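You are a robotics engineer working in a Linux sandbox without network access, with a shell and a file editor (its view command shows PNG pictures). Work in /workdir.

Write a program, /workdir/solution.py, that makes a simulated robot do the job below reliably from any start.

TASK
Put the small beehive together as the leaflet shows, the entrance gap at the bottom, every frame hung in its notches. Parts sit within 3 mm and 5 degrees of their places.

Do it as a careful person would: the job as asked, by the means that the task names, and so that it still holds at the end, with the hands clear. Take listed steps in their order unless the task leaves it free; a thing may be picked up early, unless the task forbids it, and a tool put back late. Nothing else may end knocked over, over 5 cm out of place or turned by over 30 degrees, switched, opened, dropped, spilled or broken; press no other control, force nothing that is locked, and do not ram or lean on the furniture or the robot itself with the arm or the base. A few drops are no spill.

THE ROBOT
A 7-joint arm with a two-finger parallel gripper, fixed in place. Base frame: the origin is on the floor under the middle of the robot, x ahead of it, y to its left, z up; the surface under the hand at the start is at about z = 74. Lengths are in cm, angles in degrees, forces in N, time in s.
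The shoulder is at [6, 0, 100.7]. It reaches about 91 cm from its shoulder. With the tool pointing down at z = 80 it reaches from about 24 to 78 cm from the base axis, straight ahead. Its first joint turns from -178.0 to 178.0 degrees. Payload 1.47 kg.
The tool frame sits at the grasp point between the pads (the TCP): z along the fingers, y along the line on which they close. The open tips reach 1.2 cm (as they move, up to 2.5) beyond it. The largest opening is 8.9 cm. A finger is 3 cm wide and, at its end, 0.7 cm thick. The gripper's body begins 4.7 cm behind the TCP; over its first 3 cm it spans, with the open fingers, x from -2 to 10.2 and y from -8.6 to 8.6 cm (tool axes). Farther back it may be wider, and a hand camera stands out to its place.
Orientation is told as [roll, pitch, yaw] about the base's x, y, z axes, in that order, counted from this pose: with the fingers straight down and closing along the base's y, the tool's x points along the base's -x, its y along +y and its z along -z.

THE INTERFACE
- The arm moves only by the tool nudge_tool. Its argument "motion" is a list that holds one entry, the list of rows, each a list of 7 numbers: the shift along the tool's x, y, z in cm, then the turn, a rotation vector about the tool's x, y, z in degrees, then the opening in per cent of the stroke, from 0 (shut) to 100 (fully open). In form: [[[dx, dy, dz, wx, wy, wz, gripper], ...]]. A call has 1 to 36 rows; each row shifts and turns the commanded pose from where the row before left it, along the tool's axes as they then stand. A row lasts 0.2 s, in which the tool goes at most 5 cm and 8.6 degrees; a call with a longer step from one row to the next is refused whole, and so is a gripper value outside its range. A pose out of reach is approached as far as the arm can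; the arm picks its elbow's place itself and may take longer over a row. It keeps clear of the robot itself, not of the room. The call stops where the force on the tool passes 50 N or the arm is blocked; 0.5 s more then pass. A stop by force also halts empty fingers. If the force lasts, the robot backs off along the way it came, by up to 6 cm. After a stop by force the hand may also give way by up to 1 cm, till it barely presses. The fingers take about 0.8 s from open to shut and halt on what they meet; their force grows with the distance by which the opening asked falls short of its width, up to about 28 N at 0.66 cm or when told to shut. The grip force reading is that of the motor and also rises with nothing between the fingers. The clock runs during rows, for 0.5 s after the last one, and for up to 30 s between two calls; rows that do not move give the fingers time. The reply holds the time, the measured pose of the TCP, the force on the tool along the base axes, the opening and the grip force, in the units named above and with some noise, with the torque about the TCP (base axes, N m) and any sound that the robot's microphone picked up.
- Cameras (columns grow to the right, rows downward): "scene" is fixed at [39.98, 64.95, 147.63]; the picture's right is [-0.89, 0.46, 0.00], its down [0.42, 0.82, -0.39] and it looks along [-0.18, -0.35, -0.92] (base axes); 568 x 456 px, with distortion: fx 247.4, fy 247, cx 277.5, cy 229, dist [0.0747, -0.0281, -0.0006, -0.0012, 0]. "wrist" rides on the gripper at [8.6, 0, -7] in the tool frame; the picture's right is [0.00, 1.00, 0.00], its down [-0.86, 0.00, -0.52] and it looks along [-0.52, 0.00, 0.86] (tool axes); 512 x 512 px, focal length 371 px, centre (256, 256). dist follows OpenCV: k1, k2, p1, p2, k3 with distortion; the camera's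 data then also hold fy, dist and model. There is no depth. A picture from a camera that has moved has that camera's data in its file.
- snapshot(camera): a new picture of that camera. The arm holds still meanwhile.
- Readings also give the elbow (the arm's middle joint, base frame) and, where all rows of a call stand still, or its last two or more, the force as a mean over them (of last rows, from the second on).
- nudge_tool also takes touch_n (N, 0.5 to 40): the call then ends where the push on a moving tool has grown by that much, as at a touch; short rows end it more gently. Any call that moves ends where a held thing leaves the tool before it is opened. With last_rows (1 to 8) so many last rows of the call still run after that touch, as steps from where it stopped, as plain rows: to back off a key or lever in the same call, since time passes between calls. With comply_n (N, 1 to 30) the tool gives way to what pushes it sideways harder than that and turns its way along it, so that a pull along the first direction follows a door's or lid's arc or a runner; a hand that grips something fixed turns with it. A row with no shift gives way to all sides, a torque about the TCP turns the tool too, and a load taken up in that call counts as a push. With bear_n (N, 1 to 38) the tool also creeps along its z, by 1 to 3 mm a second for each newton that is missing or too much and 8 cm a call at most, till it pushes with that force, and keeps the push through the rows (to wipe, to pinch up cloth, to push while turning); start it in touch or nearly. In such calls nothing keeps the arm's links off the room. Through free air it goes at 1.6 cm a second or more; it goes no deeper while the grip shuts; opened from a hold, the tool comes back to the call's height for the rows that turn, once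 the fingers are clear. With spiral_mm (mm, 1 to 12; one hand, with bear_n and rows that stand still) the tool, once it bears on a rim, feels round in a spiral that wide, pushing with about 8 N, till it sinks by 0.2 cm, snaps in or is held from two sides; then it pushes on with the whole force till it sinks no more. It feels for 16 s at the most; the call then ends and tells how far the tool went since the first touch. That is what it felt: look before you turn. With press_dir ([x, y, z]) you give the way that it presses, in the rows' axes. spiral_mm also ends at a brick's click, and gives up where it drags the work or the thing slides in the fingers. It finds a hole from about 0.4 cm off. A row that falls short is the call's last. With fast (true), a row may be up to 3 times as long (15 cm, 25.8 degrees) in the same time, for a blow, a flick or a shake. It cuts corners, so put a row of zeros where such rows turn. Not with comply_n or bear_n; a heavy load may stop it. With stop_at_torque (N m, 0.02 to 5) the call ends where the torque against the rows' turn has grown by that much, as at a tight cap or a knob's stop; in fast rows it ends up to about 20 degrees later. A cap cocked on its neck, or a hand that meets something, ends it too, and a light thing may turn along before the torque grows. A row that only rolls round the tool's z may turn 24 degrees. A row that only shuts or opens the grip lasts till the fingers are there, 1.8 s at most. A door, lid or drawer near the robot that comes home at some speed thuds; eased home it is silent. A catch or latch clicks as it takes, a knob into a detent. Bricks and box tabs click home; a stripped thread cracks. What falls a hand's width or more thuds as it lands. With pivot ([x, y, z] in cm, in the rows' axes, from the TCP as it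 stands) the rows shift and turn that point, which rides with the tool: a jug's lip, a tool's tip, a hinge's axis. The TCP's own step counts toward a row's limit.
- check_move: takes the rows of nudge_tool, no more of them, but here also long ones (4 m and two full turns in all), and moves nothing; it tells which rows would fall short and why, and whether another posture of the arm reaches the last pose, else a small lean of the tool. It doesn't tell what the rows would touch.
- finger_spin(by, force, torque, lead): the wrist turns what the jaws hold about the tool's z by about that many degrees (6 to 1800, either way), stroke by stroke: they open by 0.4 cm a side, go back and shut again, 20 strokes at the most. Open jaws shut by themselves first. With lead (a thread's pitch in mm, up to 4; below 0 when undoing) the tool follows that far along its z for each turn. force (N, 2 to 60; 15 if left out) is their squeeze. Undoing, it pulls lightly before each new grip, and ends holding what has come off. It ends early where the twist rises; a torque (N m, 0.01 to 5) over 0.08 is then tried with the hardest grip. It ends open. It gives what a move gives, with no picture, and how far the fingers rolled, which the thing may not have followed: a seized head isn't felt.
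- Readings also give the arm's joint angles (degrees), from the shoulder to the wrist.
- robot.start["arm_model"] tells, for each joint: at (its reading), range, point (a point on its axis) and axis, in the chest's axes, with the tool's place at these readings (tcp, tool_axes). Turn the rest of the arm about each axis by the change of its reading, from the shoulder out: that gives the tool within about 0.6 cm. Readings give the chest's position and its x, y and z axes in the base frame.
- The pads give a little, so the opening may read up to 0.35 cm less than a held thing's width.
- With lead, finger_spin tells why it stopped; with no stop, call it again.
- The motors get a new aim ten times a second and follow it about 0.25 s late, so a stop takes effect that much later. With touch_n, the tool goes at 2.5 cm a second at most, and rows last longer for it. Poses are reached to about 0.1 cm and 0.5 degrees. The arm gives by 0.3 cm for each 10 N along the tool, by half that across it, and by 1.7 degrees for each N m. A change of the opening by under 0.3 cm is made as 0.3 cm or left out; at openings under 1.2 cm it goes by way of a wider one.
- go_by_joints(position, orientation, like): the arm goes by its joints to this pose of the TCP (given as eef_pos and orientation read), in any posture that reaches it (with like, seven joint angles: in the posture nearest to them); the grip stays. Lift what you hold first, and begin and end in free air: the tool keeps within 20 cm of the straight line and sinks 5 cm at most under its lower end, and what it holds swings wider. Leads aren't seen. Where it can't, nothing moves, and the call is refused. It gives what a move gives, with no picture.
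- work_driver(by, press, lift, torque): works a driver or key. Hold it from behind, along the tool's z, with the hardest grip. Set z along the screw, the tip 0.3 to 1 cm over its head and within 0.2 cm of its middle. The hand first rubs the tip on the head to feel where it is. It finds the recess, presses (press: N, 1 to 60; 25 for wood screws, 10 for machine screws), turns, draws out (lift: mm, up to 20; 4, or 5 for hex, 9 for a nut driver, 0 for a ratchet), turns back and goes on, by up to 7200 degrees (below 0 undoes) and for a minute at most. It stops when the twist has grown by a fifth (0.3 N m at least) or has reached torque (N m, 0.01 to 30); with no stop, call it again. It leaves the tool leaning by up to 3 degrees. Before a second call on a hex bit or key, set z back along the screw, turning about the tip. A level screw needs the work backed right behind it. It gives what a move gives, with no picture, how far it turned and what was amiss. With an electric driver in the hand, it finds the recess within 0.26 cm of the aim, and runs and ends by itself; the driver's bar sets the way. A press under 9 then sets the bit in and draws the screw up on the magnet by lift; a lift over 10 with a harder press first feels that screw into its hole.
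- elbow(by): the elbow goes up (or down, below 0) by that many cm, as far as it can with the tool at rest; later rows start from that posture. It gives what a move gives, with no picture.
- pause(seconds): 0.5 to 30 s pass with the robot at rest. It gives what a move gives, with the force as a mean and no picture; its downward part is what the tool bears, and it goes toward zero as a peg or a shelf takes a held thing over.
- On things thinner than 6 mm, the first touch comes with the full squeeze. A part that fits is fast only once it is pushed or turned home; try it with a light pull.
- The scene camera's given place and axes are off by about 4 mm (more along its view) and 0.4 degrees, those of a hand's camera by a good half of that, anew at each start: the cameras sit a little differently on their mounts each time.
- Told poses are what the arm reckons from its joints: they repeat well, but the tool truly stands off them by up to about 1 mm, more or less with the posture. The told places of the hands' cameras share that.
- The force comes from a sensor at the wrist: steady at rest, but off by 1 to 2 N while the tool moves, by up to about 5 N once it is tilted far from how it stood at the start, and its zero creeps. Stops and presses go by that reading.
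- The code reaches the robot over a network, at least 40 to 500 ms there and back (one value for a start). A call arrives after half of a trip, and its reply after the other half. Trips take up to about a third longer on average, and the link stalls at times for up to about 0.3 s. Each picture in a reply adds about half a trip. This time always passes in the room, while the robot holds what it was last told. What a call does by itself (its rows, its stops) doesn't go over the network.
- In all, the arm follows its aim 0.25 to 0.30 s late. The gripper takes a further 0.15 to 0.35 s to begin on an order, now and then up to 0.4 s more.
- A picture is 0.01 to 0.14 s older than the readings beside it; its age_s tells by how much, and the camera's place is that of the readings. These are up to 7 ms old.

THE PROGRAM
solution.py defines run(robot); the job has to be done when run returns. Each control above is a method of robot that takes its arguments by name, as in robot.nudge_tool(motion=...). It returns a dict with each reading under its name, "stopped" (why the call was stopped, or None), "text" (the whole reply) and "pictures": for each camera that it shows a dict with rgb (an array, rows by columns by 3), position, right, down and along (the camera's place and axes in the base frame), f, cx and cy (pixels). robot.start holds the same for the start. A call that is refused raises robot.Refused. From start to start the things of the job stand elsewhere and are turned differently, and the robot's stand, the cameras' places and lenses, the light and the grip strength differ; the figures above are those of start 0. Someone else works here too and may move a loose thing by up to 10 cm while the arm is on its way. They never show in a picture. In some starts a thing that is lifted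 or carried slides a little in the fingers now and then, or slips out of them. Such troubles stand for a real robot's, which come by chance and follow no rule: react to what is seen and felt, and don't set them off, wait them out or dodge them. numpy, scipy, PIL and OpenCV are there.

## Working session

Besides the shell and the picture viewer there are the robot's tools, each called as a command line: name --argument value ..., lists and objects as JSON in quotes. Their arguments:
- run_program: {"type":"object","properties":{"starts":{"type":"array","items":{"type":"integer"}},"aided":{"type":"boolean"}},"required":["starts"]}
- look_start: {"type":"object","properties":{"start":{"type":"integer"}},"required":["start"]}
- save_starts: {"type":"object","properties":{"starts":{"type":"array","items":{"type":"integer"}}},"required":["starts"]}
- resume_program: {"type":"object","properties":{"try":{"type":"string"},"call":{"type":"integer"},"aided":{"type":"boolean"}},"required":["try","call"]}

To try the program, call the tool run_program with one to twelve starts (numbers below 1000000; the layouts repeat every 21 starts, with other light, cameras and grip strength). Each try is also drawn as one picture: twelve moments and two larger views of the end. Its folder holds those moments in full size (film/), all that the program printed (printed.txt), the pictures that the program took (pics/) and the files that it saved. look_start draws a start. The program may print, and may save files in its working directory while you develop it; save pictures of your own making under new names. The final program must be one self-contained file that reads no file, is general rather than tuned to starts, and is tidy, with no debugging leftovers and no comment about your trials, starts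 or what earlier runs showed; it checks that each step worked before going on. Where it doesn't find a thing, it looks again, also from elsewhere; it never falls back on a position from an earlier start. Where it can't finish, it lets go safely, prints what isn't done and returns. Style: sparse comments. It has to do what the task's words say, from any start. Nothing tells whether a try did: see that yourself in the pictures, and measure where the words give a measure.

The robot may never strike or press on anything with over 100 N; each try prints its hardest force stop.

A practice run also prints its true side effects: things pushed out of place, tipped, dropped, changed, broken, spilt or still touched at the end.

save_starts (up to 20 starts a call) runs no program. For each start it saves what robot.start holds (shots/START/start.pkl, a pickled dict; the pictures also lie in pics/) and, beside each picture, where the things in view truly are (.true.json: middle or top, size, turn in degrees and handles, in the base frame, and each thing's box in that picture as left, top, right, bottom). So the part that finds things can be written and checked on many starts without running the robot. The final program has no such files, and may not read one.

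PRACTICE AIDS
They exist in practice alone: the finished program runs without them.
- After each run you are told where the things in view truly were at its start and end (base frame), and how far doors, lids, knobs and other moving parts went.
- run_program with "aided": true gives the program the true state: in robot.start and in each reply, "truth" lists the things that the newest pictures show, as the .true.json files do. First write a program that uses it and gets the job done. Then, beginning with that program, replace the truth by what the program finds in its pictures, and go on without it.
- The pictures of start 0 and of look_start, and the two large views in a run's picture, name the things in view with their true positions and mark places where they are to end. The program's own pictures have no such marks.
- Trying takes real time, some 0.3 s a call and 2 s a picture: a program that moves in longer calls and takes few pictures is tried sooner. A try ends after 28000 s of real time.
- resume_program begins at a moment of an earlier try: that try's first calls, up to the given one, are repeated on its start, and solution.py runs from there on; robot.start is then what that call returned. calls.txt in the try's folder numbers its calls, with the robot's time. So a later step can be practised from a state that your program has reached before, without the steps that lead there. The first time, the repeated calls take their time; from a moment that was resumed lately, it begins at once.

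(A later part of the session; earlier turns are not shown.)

run_program --starts '[61,62,63,64,65,66,67,68,69,70,71,72]' --aided false

```text
start 61: the program ran to its end; ended at 1012 s after 629 calls; force stops 0; side effects: none; picture: runs/039_start61/film.png
truly, at the start (base frame, cm): hive floor middle [45.9, 34.5, 76.0], turned -57.0 degrees; entrance block middle [30.7, 26.1, 75.4], turned -37.0 degrees; brood box middle [37.9, 59.4, 79.6], turned -40.0 degrees; deep frame middle [14.1, 46.2, 79.2], turned -41.0 degrees; deep frame middle [16.7, 44.0, 79.2], turned -41.0 degrees; deep frame middle [19.2, 41.8, 79.2], turned -41.0 degrees; deep frame middle [21.8, 39.5, 79.2], turned -41.0 degrees; deep frame middle [24.3, 37.3, 79.2], turned -41.0 degrees; queen excluder middle [5.9, 58.1, 74.5], turned -41.0 degrees; honey box middle [68.9, 24.0, 78.2], turned -128.0 degrees; shallow frame middle [48.3, 16.1, 77.4], turned -49.0 degrees; shallow frame middle [50.5, 13.5, 77.4], turned -49.0 degrees; shallow frame middle [52.7, 10.9, 77.4], turned -49.0 degrees; shallow frame middle [54.9, 8.3, 77.4], turned -49.0 degrees; shallow frame middle [57.1, 5.8, 77.4], turned -49.0 degrees; crown board middle [73.0, -4.7, 74.5], turned 147.0 degrees
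truly, at the end (base frame, cm): hive floor middle [46.1, 34.7, 76.0], turned -57.0 degrees; brood box middle [47.4, 35.6, 82.4], turned -57.0 degrees; honey box middle [47.4, 35.6, 91.3], turned -57.0 degrees; hive roof middle [47.5, 35.7, 97.7], turned -57.0 degrees; leaflet middle [72.7, 54.4, 87.3], turned -44.0 degrees
The hive is put together.

start 62: the program ran to its end; ended at 1078 s after 635 calls; force stops 0; side effects: none; picture: runs/039_start62/film.png
truly, at the start (base frame, cm): hive floor middle [59.3, -18.9, 76.0], turned -76.0 degrees; entrance block middle [37.7, -18.0, 75.4], turned 147.0 degrees; brood box middle [69.8, 8.3, 79.6], turned -78.0 degrees; deep frame middle [38.0, 9.4, 79.2], turned -78.0 degrees; deep frame middle [38.7, 6.1, 79.2], turned -78.0 degrees; deep frame middle [39.4, 2.8, 79.2], turned -78.0 degrees; deep frame middle [40.1, -0.6, 79.2], turned -78.0 degrees; deep frame middle [40.8, -3.9, 79.2], turned -78.0 degrees; queen excluder middle [48.9, 23.5, 74.5], turned 86.0 degrees; honey box middle [64.5, -42.6, 78.2], turned -99.0 degrees; shallow frame middle [37.8, -41.4, 77.4], turned -76.0 degrees; shallow frame middle [38.6, -44.7, 77.4], turned -76.0 degrees; shallow frame middle [39.5, -48.0, 77.4], turned -76.0 degrees; shallow frame middle [40.3, -51.3, 77.4], turned -76.0 degrees; shallow frame middle [41.2, -54.6, 77.4], turned -76.0 degrees; crown board middle [40.1, -71.5, 74.5], turned -90.0 degrees
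truly, at the end (base frame, cm): hive floor middle [59.4, -18.9, 76.0], turned -76.0 degrees; brood box middle [60.8, -18.5, 82.4], turned -76.0 degrees; honey box middle [60.8, -18.5, 91.3], turned -76.0 degrees; hive roof middle [60.8, -18.4, 97.7], turned -76.0 degrees; leaflet middle [85.9, -27.0, 87.3], turned -90.0 degrees
The hive is put together.

start 63: the program ran to its end; ended at 1112 s after 641 calls; force stops 0; side effects: none; picture: runs/039_start63/film.png
truly, at the start (base frame, cm): hive floor middle [51.4, 34.1, 76.0], turned -41.0 degrees; entrance block middle [43.6, 18.7, 75.4], turned -8.0 degrees; brood box middle [42.3, 56.6, 79.6], turned -38.0 degrees; deep frame middle [25.1, 48.7, 79.2], turned -48.0 degrees; deep frame middle [27.4, 46.2, 79.2], turned -48.0 degrees; deep frame middle [29.7, 43.7, 79.2], turned -48.0 degrees; deep frame middle [31.9, 41.1, 79.2], turned -48.0 degrees; deep frame middle [34.2, 38.6, 79.2], turned -48.0 degrees; queen excluder middle [10.5, 59.9, 74.5], turned 49.0 degrees; honey box middle [73.0, 23.5, 78.2], turned -48.0 degrees; shallow frame middle [55.9, 15.4, 77.4], turned -46.0 degrees; shallow frame middle [58.2, 12.9, 77.4], turned -46.0 degrees; shallow frame middle [60.6, 10.4, 77.4], turned -46.0 degrees; shallow frame middle [62.9, 8.0, 77.4], turned -46.0 degrees; shallow frame middle [65.2, 5.5, 77.4], turned -46.0 degrees; crown board middle [76.7, -7.6, 74.5], turned 133.0 degrees
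truly, at the end (base frame, cm): hive floor middle [51.5, 34.2, 76.0], turned -40.0 degrees; brood box middle [52.4, 35.4, 82.4], turned -40.0 degrees; honey box middle [52.4, 35.5, 91.3], turned -40.0 degrees; hive roof middle [52.4, 35.6, 97.7], turned -40.0 degrees; leaflet middle [70.4, 61.6, 87.3], turned -48.0 degrees
The hive is put together.

start 64: the program ran to its end; ended at 1024 s after 626 calls; force stops 0; side effects: none; picture: runs/039_start64/film.png
truly, at the start (base frame, cm): hive floor middle [49.3, 44.3, 76.0], turned 161.0 degrees; entrance block middle [31.8, 28.6, 75.4], turned 24.0 degrees; brood box middle [29.0, 64.0, 79.6], turned 38.0 degrees; deep frame middle [15.5, 45.1, 79.2], turned -49.0 degrees; deep frame middle [17.7, 42.5, 79.2], turned -49.0 degrees; deep frame middle [19.9, 39.9, 79.2], turned -49.0 degrees; deep frame middle [22.2, 37.4, 79.2], turned -49.0 degrees; deep frame middle [24.4, 34.8, 79.2], turned -49.0 degrees; queen excluder middle [3.3, 57.9, 74.5], turned -43.0 degrees; honey box middle [66.5, 26.5, 78.2], turned -53.0 degrees; shallow frame middle [50.3, 12.3, 77.4], turned -35.0 degrees; shallow frame middle [42.3, 16.1, 76.8], turned -28.0 degrees; shallow frame middle [55.9, 8.4, 77.4], turned -35.0 degrees; shallow frame middle [58.7, 6.5, 77.4], turned -35.0 degrees; shallow frame middle [61.5, 4.6, 77.4], turned -35.0 degrees; crown board middle [73.1, -4.3, 74.5], turned 134.0 degrees
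truly, at the end (base frame, cm): hive floor middle [49.3, 44.2, 76.0], turned 161.0 degrees; brood box middle [48.9, 42.8, 82.4], turned -19.0 degrees; honey box middle [49.0, 42.9, 91.3], turned -19.0 degrees; hive roof middle [48.9, 43.0, 97.7], turned 161.0 degrees; leaflet middle [71.2, 55.7, 87.3], turned -46.0 degrees
The hive is put together.

start 65: the program ran to its end; ended at 1142 s after 675 calls; force stops 0; side effects: none; picture: runs/039_start65/film.png
truly, at the start (base frame, cm): hive floor middle [53.7, -12.5, 76.0], turned -7.0 degrees; entrance block middle [32.5, -11.1, 75.4], turned -120.0 degrees; brood box middle [55.5, 10.9, 79.6], turned -101.0 degrees; deep frame middle [31.1, 15.0, 79.2], turned -77.0 degrees; deep frame middle [31.9, 11.7, 79.2], turned -77.0 degrees; deep frame middle [32.7, 8.4, 79.2], turned -77.0 degrees; deep frame middle [33.5, 5.1, 79.2], turned -77.0 degrees; deep frame middle [34.3, 1.8, 79.2], turned -77.0 degrees; queen excluder middle [34.4, 35.8, 74.5], turned -170.0 degrees; honey box middle [59.0, -35.2, 78.2], turned -88.0 degrees; shallow frame middle [33.9, -30.6, 77.4], turned -95.0 degrees; shallow frame middle [33.7, -34.0, 77.4], turned -95.0 degrees; shallow frame middle [33.4, -37.4, 77.4], turned -95.0 degrees; shallow frame middle [33.1, -40.8, 77.4], turned -95.0 degrees; shallow frame middle [32.9, -44.2, 77.4], turned -95.0 degrees; crown board middle [35.1, -59.5, 74.5], turned -107.0 degrees
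truly, at the end (base frame, cm): hive floor middle [53.8, -12.5, 76.0], turned -7.0 degrees; brood box middle [53.9, -10.9, 82.4], turned 173.0 degrees; honey box middle [53.9, -10.9, 91.3], turned -7.0 degrees; hive roof middle [53.9, -10.9, 97.7], turned 173.0 degrees; leaflet middle [79.1, -16.3, 87.3], turned -91.0 degrees
Looking again, since the way was cut short (stopped in row 13: the held thing left the tool; the commanded pose is now the measured one).
The hive is put together.

start 66: the program ran to its end; ended at 1117 s after 650 calls; force stops 0; side effects: none; picture: runs/039_start66/film.png
truly, at the start (base frame, cm): hive floor middle [46.5, -11.7, 76.0], turned -93.0 degrees; entrance block middle [32.3, -16.3, 75.4], turned -103.0 degrees; brood box middle [59.5, 9.5, 79.6], turned -90.0 degrees; deep frame middle [40.3, 18.8, 79.2], turned -96.0 degrees; deep frame middle [39.9, 15.4, 79.2], turned -96.0 degrees; deep frame middle [39.5, 12.1, 79.2], turned -96.0 degrees; deep frame middle [39.2, 8.7, 79.2], turned -96.0 degrees; deep frame middle [38.8, 5.3, 79.2], turned -96.0 degrees; queen excluder middle [42.4, 34.7, 74.5], turned 61.0 degrees; honey box middle [58.4, -35.9, 78.2], turned -89.0 degrees; shallow frame middle [41.7, -31.0, 77.4], turned -109.0 degrees; shallow frame middle [40.6, -34.2, 77.4], turned -109.0 degrees; shallow frame middle [39.4, -37.5, 77.4], turned -109.0 degrees; shallow frame middle [38.3, -40.7, 77.4], turned -109.0 degrees; shallow frame middle [37.2, -43.9, 77.4], turned -109.0 degrees; crown board middle [39.6, -61.4, 74.5], turned -87.0 degrees
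truly, at the end (base frame, cm): hive floor middle [46.6, -11.7, 76.0], turned -93.0 degrees; brood box middle [48.1, -11.7, 82.4], turned 87.0 degrees; honey box middle [48.1, -11.7, 91.3], turned -93.0 degrees; hive roof middle [48.1, -11.6, 97.7], turned -93.0 degrees
Looking again, since the fingers missed the crown board.
The hive is put together.

start 67: the program ran to its end; ended at 1194 s after 667 calls; force stops 0; side effects: none; picture: runs/039_start67/film.png
truly, at the start (base frame, cm): hive floor middle [49.8, 36.5, 76.0], turned -42.0 degrees; entrance block middle [32.7, 23.5, 75.4], turned -47.0 degrees; brood box middle [38.4, 58.4, 79.6], turned -129.0 degrees; deep frame middle [19.6, 50.2, 79.2], turned -47.0 degrees; deep frame middle [21.9, 47.8, 79.2], turned -47.0 degrees; deep frame middle [24.3, 45.3, 79.2], turned -47.0 degrees; deep frame middle [26.6, 42.8, 79.2], turned -47.0 degrees; deep frame middle [28.9, 40.3, 79.2], turned -47.0 degrees; queen excluder middle [7.4, 65.5, 74.5], turned -44.0 degrees; honey box middle [73.2, 26.8, 78.2], turned -49.0 degrees; shallow frame middle [53.4, 17.2, 77.4], turned -36.0 degrees; shallow frame middle [56.1, 15.2, 77.4], turned -36.0 degrees; shallow frame middle [58.9, 13.2, 77.4], turned -36.0 degrees; shallow frame middle [61.6, 11.2, 77.4], turned -36.0 degrees; shallow frame middle [64.4, 9.2, 77.4], turned -36.0 degrees; crown board middle [72.5, -2.5, 74.5], turned -45.0 degrees
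truly, at the end (base frame, cm): brood box middle [50.9, 37.8, 82.4], turned 138.0 degrees; honey box middle [50.9, 37.9, 91.3], turned -42.0 degrees; hive roof middle [51.0, 37.9, 97.7], turned -42.0 degrees; leaflet middle [76.0, 56.2, 87.3], turned -47.0 degrees
Looking again, since the fingers missed the brood box.
The hive is put together.

start 68: the program ran to its end; ended at 1047 s after 649 calls; force stops 0; side effects: none; picture: runs/039_start68/film.png
truly, at the start (base frame, cm): hive floor middle [56.6, -16.4, 76.0], turned -88.0 degrees; entrance block middle [39.7, -21.9, 75.4], turned 101.0 degrees; brood box middle [64.8, 7.5, 79.6], turned -87.0 degrees; deep frame middle [37.0, 12.9, 79.2], turned -69.0 degrees; deep frame middle [38.2, 9.7, 79.2], turned -69.0 degrees; deep frame middle [39.4, 6.5, 79.2], turned -69.0 degrees; deep frame middle [40.7, 3.4, 79.2], turned -69.0 degrees; deep frame middle [41.9, 0.2, 79.2], turned -69.0 degrees; queen excluder middle [37.7, 30.2, 74.5], turned 80.0 degrees; honey box middle [62.3, -41.8, 78.2], turned 82.0 degrees; shallow frame middle [40.0, -33.2, 77.4], turned -92.0 degrees; shallow frame middle [39.9, -36.6, 77.4], turned -92.0 degrees; shallow frame middle [39.8, -40.0, 77.4], turned -92.0 degrees; shallow frame middle [39.7, -43.4, 77.4], turned -92.0 degrees; shallow frame middle [39.6, -46.8, 77.4], turned -92.0 degrees; crown board middle [40.3, -64.1, 74.5], turned 80.0 degrees
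truly, at the end (base frame, cm): hive floor middle [56.7, -16.4, 76.0], turned -88.0 degrees; brood box middle [58.3, -16.3, 82.4], turned 92.0 degrees; honey box middle [58.3, -16.2, 91.3], turned 92.0 degrees; hive roof middle [58.4, -16.3, 97.7], turned -88.0 degrees; leaflet middle [84.4, -25.5, 87.3], turned -90.0 degrees
The hive is put together.

start 69: the program ran to its end; ended at 1098 s after 666 calls; force stops 0; side effects: none; picture: runs/039_start69/film.png
truly, at the start (base frame, cm): hive floor middle [49.3, 32.1, 76.0], turned -48.0 degrees; entrance block middle [36.2, 20.6, 75.4], turned -21.0 degrees; brood box middle [34.9, 53.1, 79.6], turned -47.0 degrees; deep frame middle [17.9, 40.9, 79.2], turned -33.0 degrees; deep frame middle [20.8, 39.1, 79.2], turned -33.0 degrees; deep frame middle [23.6, 37.2, 79.2], turned -33.0 degrees; deep frame middle [26.5, 35.4, 79.2], turned -33.0 degrees; deep frame middle [29.3, 33.5, 79.2], turned -33.0 degrees; queen excluder middle [8.3, 53.2, 74.5], turned -48.0 degrees; honey box middle [74.5, 22.8, 78.2], turned -32.0 degrees; shallow frame middle [55.0, 14.2, 77.4], turned -74.0 degrees; shallow frame middle [55.9, 11.0, 77.4], turned -74.0 degrees; shallow frame middle [56.9, 7.7, 77.4], turned -74.0 degrees; shallow frame middle [57.8, 4.5, 77.4], turned -74.0 degrees; shallow frame middle [58.8, 1.2, 77.4], turned -74.0 degrees; crown board middle [74.2, -11.9, 74.5], turned -130.0 degrees
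truly, at the end (base frame, cm): brood box middle [50.4, 33.2, 82.4], turned 132.0 degrees; honey box middle [50.4, 33.2, 91.3], turned -48.0 degrees; hive roof middle [50.5, 33.2, 97.7], turned -48.0 degrees; leaflet middle [76.3, 52.2, 87.3], turned -45.0 degrees
The hive is put together.

start 70: the program ran to its end; ended at 1216 s after 699 calls; force stops 0; side effects: none; picture: runs/039_start70/film.png
truly, at the start (base frame, cm): hive floor middle [50.4, 32.1, 76.0], turned -53.0 degrees; entrance block middle [38.8, 21.7, 75.4], turned -44.0 degrees; brood box middle [41.2, 53.1, 79.6], turned -134.0 degrees; deep frame middle [21.3, 46.1, 79.2], turned -46.0 degrees; deep frame middle [23.7, 43.7, 79.2], turned -46.0 degrees; deep frame middle [26.1, 41.2, 79.2], turned -46.0 degrees; deep frame middle [28.5, 38.8, 79.2], turned -46.0 degrees; deep frame middle [30.8, 36.4, 79.2], turned -46.0 degrees; queen excluder middle [14.7, 61.5, 74.5], turned -114.0 degrees; honey box middle [71.6, 20.1, 78.2], turned -51.0 degrees; shallow frame middle [50.9, 12.1, 77.4], turned -51.0 degrees; shallow frame middle [53.0, 9.4, 77.4], turned -51.0 degrees; shallow frame middle [55.1, 6.8, 77.4], turned -51.0 degrees; shallow frame middle [57.3, 4.2, 77.4], turned -51.0 degrees; shallow frame middle [59.4, 1.5, 77.4], turned -51.0 degrees; crown board middle [74.9, -10.0, 74.5], turned -27.0 degrees
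truly, at the end (base frame, cm): hive floor middle [50.5, 32.2, 76.0], turned -53.0 degrees; brood box middle [51.7, 33.1, 82.4], turned 127.0 degrees; honey box middle [51.7, 33.2, 91.3], turned -53.0 degrees; hive roof middle [51.7, 33.3, 97.7], turned 127.0 degrees; leaflet middle [78.8, 43.7, 87.3], turned -46.0 degrees
Looking again, since there was no room to take the roof.
The hive is put together.

start 71: the program ran to its end; ended at 1008 s after 620 calls; force stops 0; side effects: none; picture: runs/039_start71/film.png
truly, at the start (base frame, cm): hive floor middle [61.1, -8.3, 76.0], turned 27.0 degrees; entrance block middle [42.6, -15.5, 75.4], turned -114.0 degrees; brood box middle [61.9, 18.2, 79.6], turned 170.0 degrees; deep frame middle [39.5, 13.4, 79.2], turned -88.0 degrees; deep frame middle [39.6, 10.0, 79.2], turned -88.0 degrees; deep frame middle [39.8, 6.6, 79.2], turned -88.0 degrees; deep frame middle [39.9, 3.2, 79.2], turned -88.0 degrees; deep frame middle [40.0, -0.2, 79.2], turned -88.0 degrees; queen excluder middle [39.3, 32.4, 74.5], turned 103.0 degrees; honey box middle [56.4, -33.0, 78.2], turned -91.0 degrees; shallow frame middle [38.8, -29.1, 77.4], turned -90.0 degrees; shallow frame middle [38.8, -32.5, 77.4], turned -90.0 degrees; shallow frame middle [38.8, -35.9, 77.4], turned -90.0 degrees; shallow frame middle [38.7, -39.3, 77.4], turned -90.0 degrees; shallow frame middle [38.7, -42.7, 77.4], turned -90.0 degrees; crown board middle [42.3, -57.8, 74.5], turned -62.0 degrees
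truly, at the end (base frame, cm): hive floor middle [61.1, -8.3, 76.0], turned 27.0 degrees; brood box middle [60.4, -7.0, 82.4], turned -153.0 degrees; honey box middle [60.4, -7.0, 91.3], turned 27.0 degrees; hive roof middle [60.4, -6.9, 97.7], turned 27.0 degrees; leaflet middle [85.2, -21.8, 87.3], turned -91.0 degrees
The hive is put together.

start 72: the program ran to its end; ended at 1130 s after 702 calls; force stops 0; side effects: none; picture: runs/039_start72/film.png
truly, at the start (base frame, cm): hive floor middle [51.6, 24.0, 76.0], turned -44.0 degrees; entrance block middle [36.2, 15.2, 75.4], turned 107.0 degrees; brood box middle [42.2, 50.1, 79.6], turned -25.0 degrees; deep frame middle [22.6, 38.1, 79.2], turned -48.0 degrees; deep frame middle [24.9, 35.6, 79.2], turned -48.0 degrees; deep frame middle [27.2, 33.0, 79.2], turned -48.0 degrees; deep frame middle [29.5, 30.5, 79.2], turned -48.0 degrees; deep frame middle [31.7, 28.0, 79.2], turned -48.0 degrees; queen excluder middle [10.7, 53.8, 74.5], turned 72.0 degrees; honey box middle [74.7, 16.2, 78.2], turned -44.0 degrees; shallow frame middle [58.1, 8.3, 77.4], turned -53.0 degrees; shallow frame middle [60.2, 5.6, 77.4], turned -53.0 degrees; shallow frame middle [62.2, 2.9, 77.4], turned -53.0 degrees; shallow frame middle [64.2, 0.2, 77.4], turned -53.0 degrees; shallow frame middle [66.3, -2.6, 77.4], turned -53.0 degrees; crown board middle [75.0, -18.1, 74.5], turned 131.0 degrees
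truly, at the end (base frame, cm): hive floor middle [51.7, 24.1, 76.0], turned -44.0 degrees; brood box middle [52.7, 25.2, 82.4], turned -44.0 degrees; honey box middle [52.6, 25.2, 91.3], turned -44.0 degrees; hive roof middle [52.6, 25.3, 97.7], turned -44.0 degrees
Looking again, since the shallow frame is not in the fingers as planned.
The hive is put together.
```

```bash
cd /workdir && md5sum solution.py && ls runs/039_start61 && ls runs/039_start61/film && ls runs/039_start61/pics | wc -l && for d in runs/039_start*; do echo "== $d"; cat $d/printed.txt; done
```

```text
181e082a7ed403ae035862bf2dd2ff8a  solution.py
calls.txt
film
film.png
pics
printed.txt
solution.py
00_0s.png
01_34s.png
02_57s.png
03_131s.png
04_182s.png
05_256s.png
06_322s.png
07_443s.png
08_550s.png
09_759s.png
10_888s.png
11_1012s.png
242
== runs/039_start61
The hive is put together.
== runs/039_start62
The hive is put together.
== runs/039_start63
The hive is put together.
== runs/039_start64
The hive is put together.
== runs/039_start65
Looking again, since the way was cut short (stopped in row 13: the held thing left the tool; the commanded pose is now the measured one).
The hive is put together.
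== runs/039_start66
Looking again, since the fingers missed the crown board.
The hive is put together.
== runs/039_start67
Looking again, since the fingers missed the brood box.
The hive is put together.
== runs/039_start68
The hive is put together.
== runs/039_start69
The hive is put together.
== runs/039_start70
Looking again, since there was no room to take the roof.
The hive is put together.
== runs/039_start71
The hive is put together.
== runs/039_start72
Looking again, since the shallow frame is not in the fingers as planned.
The hive is put together.
```

View /workdir/runs/039_start65/film.png

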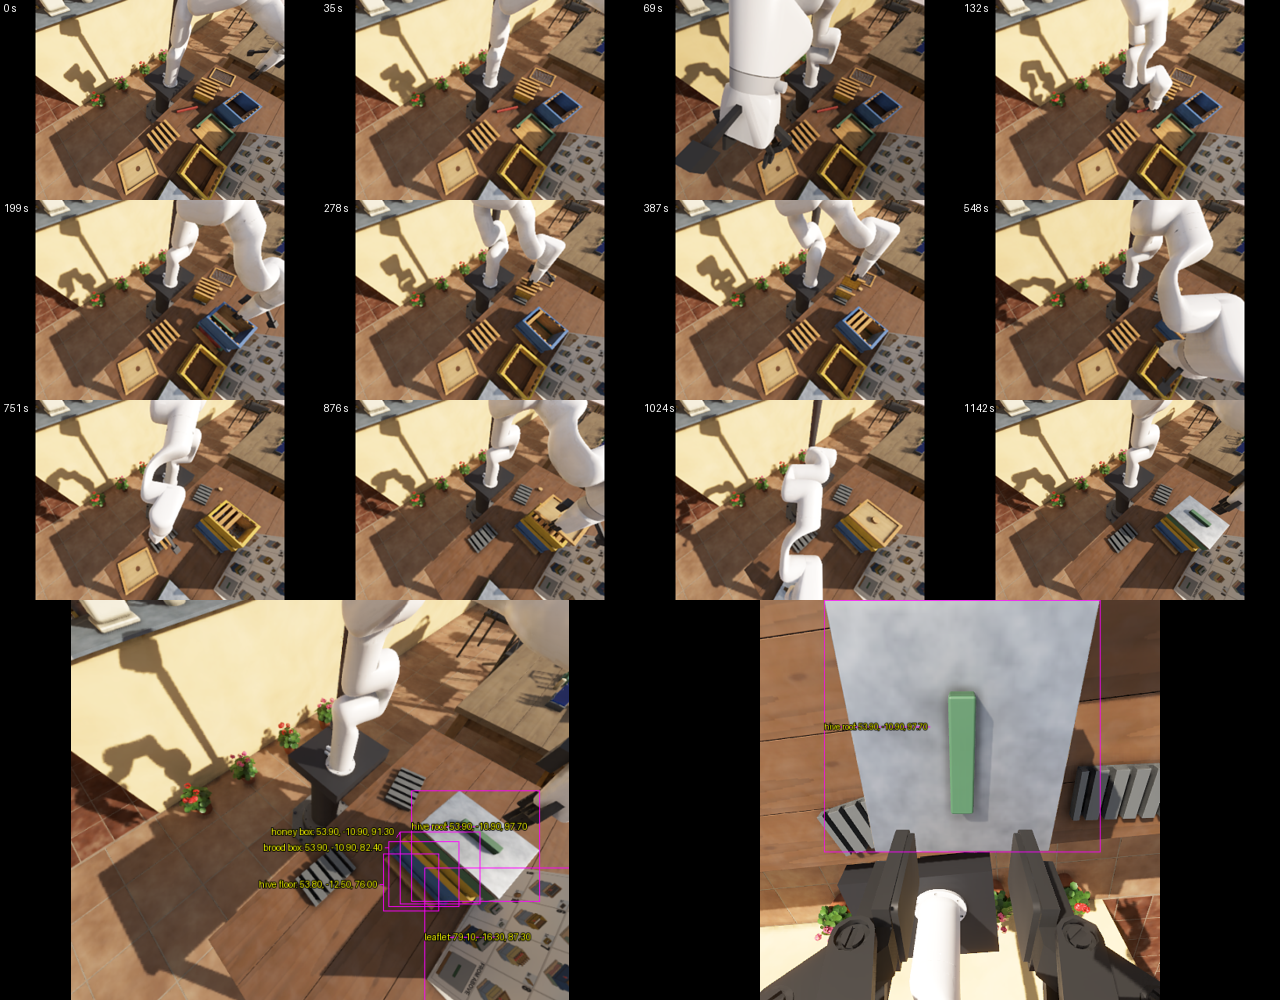

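```bash
cd /workdir; ls runs/039_start61/pics | head -20; head -30 runs/039_start61/calls.txt | cut -c1-200; cat runs/039_start61/pics/$(ls runs/039_start61/pics | grep json | sed -n 20p) | head -40
```

```text
000_scene.json
000_scene.png
000_wrist.json
000_wrist.png
007_wrist.json
007_wrist.png
012_wrist.json
012_wrist.png
016_wrist.json
016_wrist.png
021_wrist.json
021_wrist.png
026_wrist.json
026_wrist.png
032_wrist.json
032_wrist.png
037_wrist.json
037_wrist.png
042_wrist.json
042_wrist.png
1 1.6 s nudge_tool
2 5.0 s nudge_tool
3 6.0 s go_by_joints
4 6.9 s nudge_tool
5 7.9 s pause
6 8.0 s snapshot
7 9.9 s nudge_tool
8 10.7 s nudge_tool
9 11.8 s pause
10 11.8 s snapshot
11 13.7 s nudge_tool
12 14.5 s nudge_tool
13 15.5 s pause
14 15.6 s snapshot
15 18.3 s nudge_tool
16 19.9 s nudge_tool
17 21.0 s pause
18 21.0 s snapshot
19 23.1 s nudge_tool
20 23.9 s nudge_tool
21 24.9 s pause
22 25.0 s snapshot
23 27.0 s nudge_tool
24 28.2 s go_by_joints
25 29.0 s nudge_tool
26 30.1 s pause
27 30.1 s snapshot
28 32.9 s nudge_tool
29 34.5 s nudge_tool
30 35.5 s pause
{"position": [37.58, 20.94, 95.24], "right": [-0.5976, -0.8018, -0.0006], "down": [-0.6865, 0.5113, 0.517], "along": [-0.4142, 0.3094, -0.8559], "f": 370.6, "cx": 256.0, "cy": 256.0, "age_s": 0.022}
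```

```bash
cd /workdir && cat src/90_run.py && sed -n 1,400p src/70_job.py | grep -v '^ *LOG('
```

```text
def run(robot):
    builder = Builder(robot)
    try:
        builder.build()
    except (Trouble, ValueError, cv2.error, robot.Refused) as trouble:
        with contextlib.suppress(Trouble):
            builder.let_go()
        print(f'Stopped: {trouble}. Not put in place:', ', '.join(step.kind for step in builder.steps_left()))
    else:
        print('The hive is put together.')
# ---------------------------------------------------------------- the job

@dataclass(frozen=True)
class Step:
    """A part, the parts it is lined up with, its place in the hive, how far it sinks into its fit and in all."""
    kind: str
    supports: tuple
    seat: tuple
    fit: float
    lift: float


SLOTS = (-6, -3, 0, 3, 6)
BASE = Step('floor', (), (0, 0, 0), 0.0, 0.0)
STEPS = [
    Step('entrance block', ('floor',), (0, -6.38, 1.2), 2.8, 4.0),
    Step('brood box', ('floor',), (0, 0, 2.8), 1.2, 4.0),
    *(Step('deep frame', ('brood box',), (x, 0, 4.6), 0.9, 10.5) for x in SLOTS),
    Step('excluder', ('brood box',), (0, 0, 14.0), 0.0, 3.0),
    Step('honey box', ('excluder', 'brood box'), (0, 0, 13.1), 2.0, 4.0),
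    *(Step('shallow frame', ('honey box',), (x, 0, 15.7), 0.9, 7.0) for x in SLOTS),
    Step('crown board', ('honey box',), (0, 0, 21.6), 0.0, 3.0),
    Step('bung', ('crown board',), (0, 0, 21.6), 0.4, 3.0),
    Step('roof', ('crown board', 'honey box'), (0, 0, 20.7), 2.0, 4.5),
]
LARGE = ['leaflet', 'floor', 'brood box', 'honey box', 'roof', 'crown board', 'excluder']
SMALL = [step.kind for step in STEPS if step.kind not in LARGE]
WORKSPACE = ((-5, -80), (100, 85))
SEATED = (1, 1, 0.05, 0.1, 0.1, 5)
JUST_GRIPPED = (0.15, 0.1, 0.03, 0.3, 0.1, 0.5)
AS_GRIPPED = (0.05, 0.03, 0.02, 0.5, 0.08, 0.1)
SLID = (0.08, 0.03, 0.3, 1.0, 2.0, 0.2)
NUDGES = 0.15 * np.array([(0, 0), (0, 0), *CROSS])


def moves_about(centre, *ranges):
    """All moves that combine these shifts and turns along the axes of the pose centre."""
    twists = np.array(list(itertools.product(*ranges)), float)
    return centre @ poses_of(twists[:, :3], turn(twists[:, 3:])) @ inv(centre)


def best_of(expected, *rivals):
    rival = max(rivals, key=merit_of)
    return rival if rival.merit > expected.merit + 0.2 else expected


def top_of(thing):
    return apply(thing.T, UP * thing.shape.high[2])


def height_of(thing):
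    return top_of(thing)[2]


class Builder:
    def __init__(self, robot):
        self.arm, self.things, self.sweeps = Arm(robot), [], 0
        self.table = self.held = self.grip = self.bar = self.taken_at = self.lost = None

    def others(self, *things):
        return [other for other in self.things if other not in things]

    def the(self, kind):
        return next(thing for thing in self.things if thing.kind == kind)

    def goal(self, step, yaw=0):
        floor = self.the('floor').T
        poses = [thing.T for thing in self.things if thing.placed and thing.kind in step.supports] or [floor]
        heading = yaw_of(floor)
        heading += np.mean([wrap(yaw_of(T) - heading, 180) for T in poses])
        return flat(*np.mean(poses, 0)[:2, 3], TABLE, heading) @ flat(*step.seat, yaw)

    def goals(self, step):
        return {yaw: self.goal(step, yaw) for yaw in (range(0, 360, 30) if step.kind == 'bung' else (0, 180))}

    def loose(self, kind):
        return [thing for thing in self.things if thing.kind == kind and not thing.placed]

    def uppermost(self, kinds):
        return max((thing for thing in self.things if thing.placed and thing.kind in kinds), key=height_of)

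    def on_hive(self, thing):
        return not thing.placed and thing.kind in LARGE[1:] + SMALL and overlap(thing, self.the('floor')) > 0.02

    def steps_left(self):
        return [step for step in STEPS if all(thing.placed != step for thing in self.things)]

    def step_for(self, thing):
        """The open step whose place the thing is nearest to."""
        steps = (step for step in self.steps_left() if step.kind == thing.kind)
        return min(steps, key=lambda step: norm((thing.T - self.goal(step))[:2, 3]))

    def off_goal(self, thing, step):
        """The yaw of the goal that the thing is nearest to, and the twist by which it stands off that."""
        misses = {yaw: twist_of(inv(goal) @ thing.T) for yaw, goal in self.goals(step).items()}
        return min(misses.items(), key=lambda pair: abs(pair[1][5]))

    def sits_right(self, thing, step):
        miss = self.off_goal(thing, step)[1]
        shift, angle = (0.18, 0.8) if thing.kind in TRAYS else (0.6, 2.5) if thing.kind in SKIRTED else (0.28, 1.5)
        if thing.kind == 'bung':
            return norm(miss[:2]) < shift and abs(miss[2]) < 0.25 and tilt_of(thing.T) < 5
        return norm(miss[:2]) < shift and abs(miss[2]) < 0.25 and tilt_of(thing.T) < 1.5 and abs(miss[5]) < angle

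    def scene_at(self, step):
        """The things that will stand about when this step comes, apart from those of its kind."""
        earlier = STEPS[:STEPS.index(step)]
        gone = [other.kind for other in (*earlier, step)]
        return ([thing for thing in self.things if thing.kind not in gone]
                + [Thing(other.kind, self.goal(other), other) for other in earlier])

    # moving

    def room(self, T):
        others, opening = self.others(self.held), round(max(self.arm.width, self.arm.opening), 1)
        points = hand_points(opening)[0][::3]
        if self.held:
            points = np.vstack([points, apply(inv(self.grip), thing_points(self.held.kind))])
        return min(body_room(T, opening, others), distance(apply(T, points), others))

    def travel(self, T):
        arm = self.arm
        start = to_polar(arm.aim)
        start[3] = 180 - arm.joints[6] + wrap(start[3] - 180 + arm.joints[6])
        up, across, down = route(start, to_polar(T), self.room)
        if arm.follow(up + across) and self.room(arm.aim) > 3:
            arm.straighten()
        if arm.stopped or not arm.follow(down):
            raise Trouble(f'the way was cut short ({arm.stopped})')

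    def hover(self, T, height):
        self.travel(from_polar(within_reach(to_polar(T), T[2, 3] + height)))

    # looking

    def view(self):
        view = self.arm.view()
        if self.held:
            if not self.holds():
                raise Trouble(f'the {self.held.kind} slipped out')
            self.measure_grip(view)
        return view

    def views_of(self, point, away):
        """Views of the point from about that far, from all round."""
        self.arm.opening, views = STROKE, []
        for spin in sorted((45, 135, 225, 315), reverse=bool(to_polar(self.arm.aim)[3] > 180)):
            poses = (pointing(point, away + more, spin, lean) @ pose((0.45 * (away + more) - 5.5, 0, 0))
                     for more in (0, 5, 10) for lean in (0, 15, 30, 45))
            T = next((T for T in poses if spare_reach(T) > 0.5 and spare_spin(T) > 0 and self.room(T) > 3), None)
            if T is not None:
                self.travel(T)
                views.append(self.view())
        return views

    def sweep_table(self, shift=0):
        arm, views = self.arm, []
        arm.opening = STROKE
        arm.move(from_polar(within_reach(to_polar(arm.aim), max(arm.aim[2, 3], 114))))
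        angles = np.arange(-66, 103, 14) + shift
        for number, angle in enumerate(angles if azimuth(arm.aim[:3, 3]) < 18 else angles[::-1]):
            out, lean = ((61, 40), (48, 30))[(number + bool(shift)) % 2]
            self.travel(from_polar([angle, out, 120, 180, 0, lean]))
            views.append(self.view())
        return views

    def survey(self):
        views = self.sweep_table()
        self.things = detect(views, WORKSPACE, LARGE, [])
        self.calibrate(views)
        self.take_note(detect(views, WORKSPACE, self.missing(), self.things))
        if self.missing():
            self.take_note(detect(views + self.sweep_table(7), WORKSPACE, self.missing(), self.things))
        if 'floor' in self.missing():
            raise Trouble('the floor was not found')
        self.the('floor').placed = BASE
        corners = np.vstack([footprint(thing) for thing in self.things if thing.kind != 'leaflet'])
        self.table = cv2.convexHull(corners)[:, 0]
        self.calibrate(views + self.views_of(self.the('floor').T[:3, 3], 20))

    def missing(self):
        kinds = LARGE + SMALL
        for thing in self.others():
            if thing.kind in kinds:
                kinds.remove(thing.kind)
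        return kinds

    def take_note(self, things):
        self.things += things
        for thing in things:
            if 'frame' in thing.kind and thing.T[2, 3] > TABLE + 0.3:
                self.things.append(Thing('rack', flat(*thing.T[:2, 3], TABLE, yaw_of(thing.T))))

    def calibrate(self, views):
        parts = [thing for thing in self.things if thing.kind not in ('leaflet', 'rack')]
        error, poses = mount_error(views, bodies(parts))
        self.arm.mount = self.arm.mount @ error
        for thing, T in zip(parts, poses):
            thing.T = T

    def measure(self, thing, views):
        """Updates the thing's place and yaw; False if the views don't show it about there, None if it is hidden."""
        others, level = bodies(self.others(thing)), pose(rot=thing.T[:3, :3].T)
        found = fit(views, thing.shape, thing.T, others, SEATED, level)
        if found.count < 25:
            return None
        if not found.sound:
            moves = moves_about(thing.T @ level, span(1.2, 0.12), span(1.2, 0.12), [0], [0], [0], span(8, 1))
            start = max((sweep(view, thing.shape, thing.T, others, moves) for view in views[-2:]),
                        key=lambda T: fit(views, thing.shape, T, others, SEATED, level).merit)
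            found = best_of(found, fit(views, thing.shape, start, others, SEATED, level))
        colour = colour_match(views, thing.shape, found.T, others)
        if found.plausible and found.merit > 0.95 and found.support + max(colour, found.weakest - 0.2) > 1.05:
            thing.T = found.T
            return True
        return False if found.count > 60 else None

    def measure_hive(self, support, views):
        """Updates the pose of this part of the hive, and of all that is joined to it."""
        before = support.T
        seen = self.measure(support, views)
        after, support.T = support.T, before
        move = twist_of(inv(before) @ after)
        if seen is False or (support.kind in TRAYS and (norm(move[:2]) > 0.25 or abs(move[5]) > 1)):
            raise Trouble(f'the {support.kind} is not where it was')
        self.move_hive(before, after)

    def move_hive(self, before, after):
        move = levelled(after, before[2, 3]) @ inv(levelled(before, before[2, 3]))
        for thing in self.things:
            if thing.placed:
                thing.T = move @ thing.T

    def find_hive(self):
        """Looks at the hive from all round and updates where it stands; returns the views."""
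        top, box = self.uppermost(LARGE), self.uppermost(('floor', *SKIRTED))
        views, before = self.look_round(top_of(top), 22), top.T
        with contextlib.suppress(Trouble):
            self.measure_hive(box, views)
            return views
        rests = {top.kind: [(LEVEL, before[2, 3] - TABLE, *RESTS[top.kind][0][2:])]}
        for found in detect(views, (before[:2, 3] - 14, before[:2, 3] + 14), [top.kind], [], rests):
            half_turns = round(yaw_of(inv(before) @ found.T) / 180) if top.kind != 'floor' else 0
            top.T = found.T @ flat(yaw=180 * half_turns)
        if top is box or not self.measure(box, views):
            after, top.T = top.T, before
            self.move_hive(before, after)
        self.measure_hive(box, views)
        return views

    def inspect(self):
        """Takes stock of the hive: what sits right counts as placed, what has shifted as loose again."""
        views = self.find_hive()
        for thing in filter(self.on_hive, self.others()):
            step = self.step_for(thing)
            if step.kind == self.steps_left()[0].kind and self.sits_right(thing, step):
                thing.T, thing.placed = levelled(thing.T, TABLE + step.seat[2]), step
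            elif step.kind != self.steps_left()[0].kind or step.kind in SKIRTED:
                if not self.move_aside(thing, step):
                    raise Trouble(f'the {thing.kind} can not be lifted off the hive')
                return self.inspect()
        for thing in self.others():
            if thing.placed and thing.kind in (*TRAYS, 'bung'):
                covered = height_of(self.uppermost(('floor', *SKIRTED))) > height_of(thing)
                seen = None if covered else self.measure(thing, views)
                if seen is False or (seen and not self.sits_right(thing, thing.placed)):
                    thing.placed = None

    def fit_held(self, view, spread, *ranges):
        """Fits the held thing, from the best of these shifts and turns about the middle of the pads."""
        shape, others, T = self.held.shape, bodies(self.others(self.held)), view.tool @ inv(self.grip)
        lean = np.degrees(np.arctan2(-view.tool[2, 0], -view.tool[2, 2]))
        pads = pose((0, 0, tip_reach(self.bar.thickness) - self.bar.depth / 2), turn([0, lean, 0]))
        start = sweep(view, shape, T, others, moves_about(view.tool @ pads, *ranges)) if ranges else T
        found = fit([view], shape, start, others, spread, self.grip @ pads)
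        return found

    def measure_grip(self, view):
        """Updates how the held thing sits in the fingers, which let it slide and pivot between their pads."""
        found = self.fit_held(view, AS_GRIPPED)
        if not found.sound:
            slides = (span(0.12, 0.04), [0], 0.45 + span(0.7, 0.05), [0], span(8, 0.4), [0])
            found = best_of(found, self.fit_held(view, SLID), self.fit_held(view, SLID, *slides))
        if found.support > 0.3:
            self.grip = inv(found.T) @ view.tool
        self.held.T = view.tool @ inv(self.grip)

    def confirm_grip(self, plain):
        """Checks a new grip. A slim thing lies midway between the pads, which shows how the camera sits on the hand."""
        view, thing = self.arm.view(), self.held
        offsets = (span(0.24, 0.04), span(0.18, 0.02), [0], [0], [0], span(0.5, 0.25))
        found = max(self.fit_held(view, JUST_GRIPPED, *offsets), self.fit_held(view, JUST_GRIPPED), key=merit_of)
        if found.count < 25:
            return
        if not found.plausible:
            if plain:
                raise Trouble(f'the {thing.kind} is not in the fingers as planned')
            return
        offset = np.eye(4)
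        if found.sound and plain and thing.kind in SLIM:
            offset = step_of(twist_of(inv(view.tool) @ found.T @ self.grip) * [0, 0.7, 0, 0, 0, 0.7])
            eye = inv(view.tool) @ view.camera
            self.arm.mount = self.arm.mount @ inv(eye) @ inv(offset) @ eye
        self.grip = inv(found.T) @ view.tool @ offset

    def look_round(self, point, away):
        """Views from all round, brought into agreement by the large parts that they show."""
        views = self.views_of(point, away)
        if not views:
            raise Trouble('there is no room to look')
        error, _ = mount_error(views, bodies(thing for thing in self.others(self.lost) if thing.kind in LARGE[1:]))
        if norm(error[:3, 3]) > 0.35:
            for view in views:
                view.camera = view.camera @ inv(error)
        return views

    def search(self, thing):
        """Finds a loose thing again that may have moved or fallen; it is forgotten if it is not near by."""
        self.lost, middle = thing, apply(thing.T, thing.shape.middle)
        views = self.look_round(middle, 26)
        T = polish(views, thing.kind, [thing.T], self.others(thing), least=0.6 if thing.kind == 'bung' else 0.75)
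        if T is None:
            near = (other for other in self.loose(thing.kind) if norm((other.T - thing.T)[:2, 3]) < 8)
            self.things = self.others(*near)
            self.find_missing(views, (middle[:2] - 20, middle[:2] + 20), thing.kind)
        else:
            thing.T = T
        self.lost = None

    def find_missing(self, views, area, kind):
        self.take_note(detect(views, area, self.missing(), self.things, least=0.7))
        if kind in self.missing() and (T := find_stray(views, area, kind, self.things)) is not None:
            self.things.append(Thing(kind, T))

    # handling

    def holds(self):
        return self.held is not None and self.arm.width > self.bar.thickness - 0.5

    def settle(self, T, point):
        """Steers the measured tool onto T, going by this point of the tool's frame."""
        arm, tried = self.arm, []
        arm.follow(split(arm.aim, T, 2, 4) + [T])
        for number in range(4):
            twist = twist_of(inv(arm.tool) @ T)[3:]
            miss = apply(T, point) - apply(arm.tool, point)
            tried.append((max(norm(miss[:2]) / 0.075, norm(twist) / 0.5), number, arm.aim))
            if tried[-1][0] < 1 or number == 3:
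                break
            spun = pose(point) @ pose(rot=turn(twist * (np.abs(twist) > 0.28) * 0.7)) @ pose(-point)
            arm.follow([pose(0.6 * miss) @ arm.aim @ spun] * 2)
        if min(tried)[0] < tried[-1][0] - 0.2:
            arm.follow([min(tried)[2]] * 2)

    def approach(self, thing, choose):
        """Hovers over the thing for the grip that choose() gives; returns that, and what else was chosen."""
        for _ in range(4):
            _, grip, choice = choose()
            if grip is None:
                raise Trouble(f'there is no room to take the {thing.kind}')
            planned, self.arm.opening = thing.T, grip.opening
            self.hover(thing.T @ grip.tool, 11)
            seen = self.measure(thing, [self.view()])
            if seen is False or (seen is None and grip.firm):
                break
            move = twist_of(inv(planned) @ thing.T)
            if norm(move[:3]) < 0.8 and norm(move[3:]) < 3:
                return grip, choice
        self.lost = thing
        raise Trouble(f'the {thing.kind} is not where it was')

    def reach_down(self, thing, grip):
        arm, T, way = self.arm, thing.T @ grip.tool, way_out(thing, grip)
        self.lost = thing
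        if not arm.move(lifted(pose(way) @ T, 1), touch_n=8):
            raise Trouble(f'something is in the way to the {thing.kind}')
        self.settle(pose(way) @ T, np.zeros(3))
        arm.move(pose(way * (T[2, 3] - arm.tool[2, 3]) / way[2]) @ arm.aim, step=0.2, touch_n=4)
        if arm.tool[2, 3] > T[2, 3] + 0.25:
            raise Trouble(f'the fingers did not get down beside the {thing.kind}')

    def take(self, thing, goals, lift, spare=False):
        """Picks the thing up with a grip that suits one of the goals (a dict); returns that goal's key."""
        arm = self.arm
        grip, choice = self.approach(thing, lambda: choose_grip(thing, goals, lift, self.things, spare))
        self.reach_down(thing, grip)
        arm.fingers(0)
        if not -0.5 < arm.width - grip.bar.thickness < 0.3:
```

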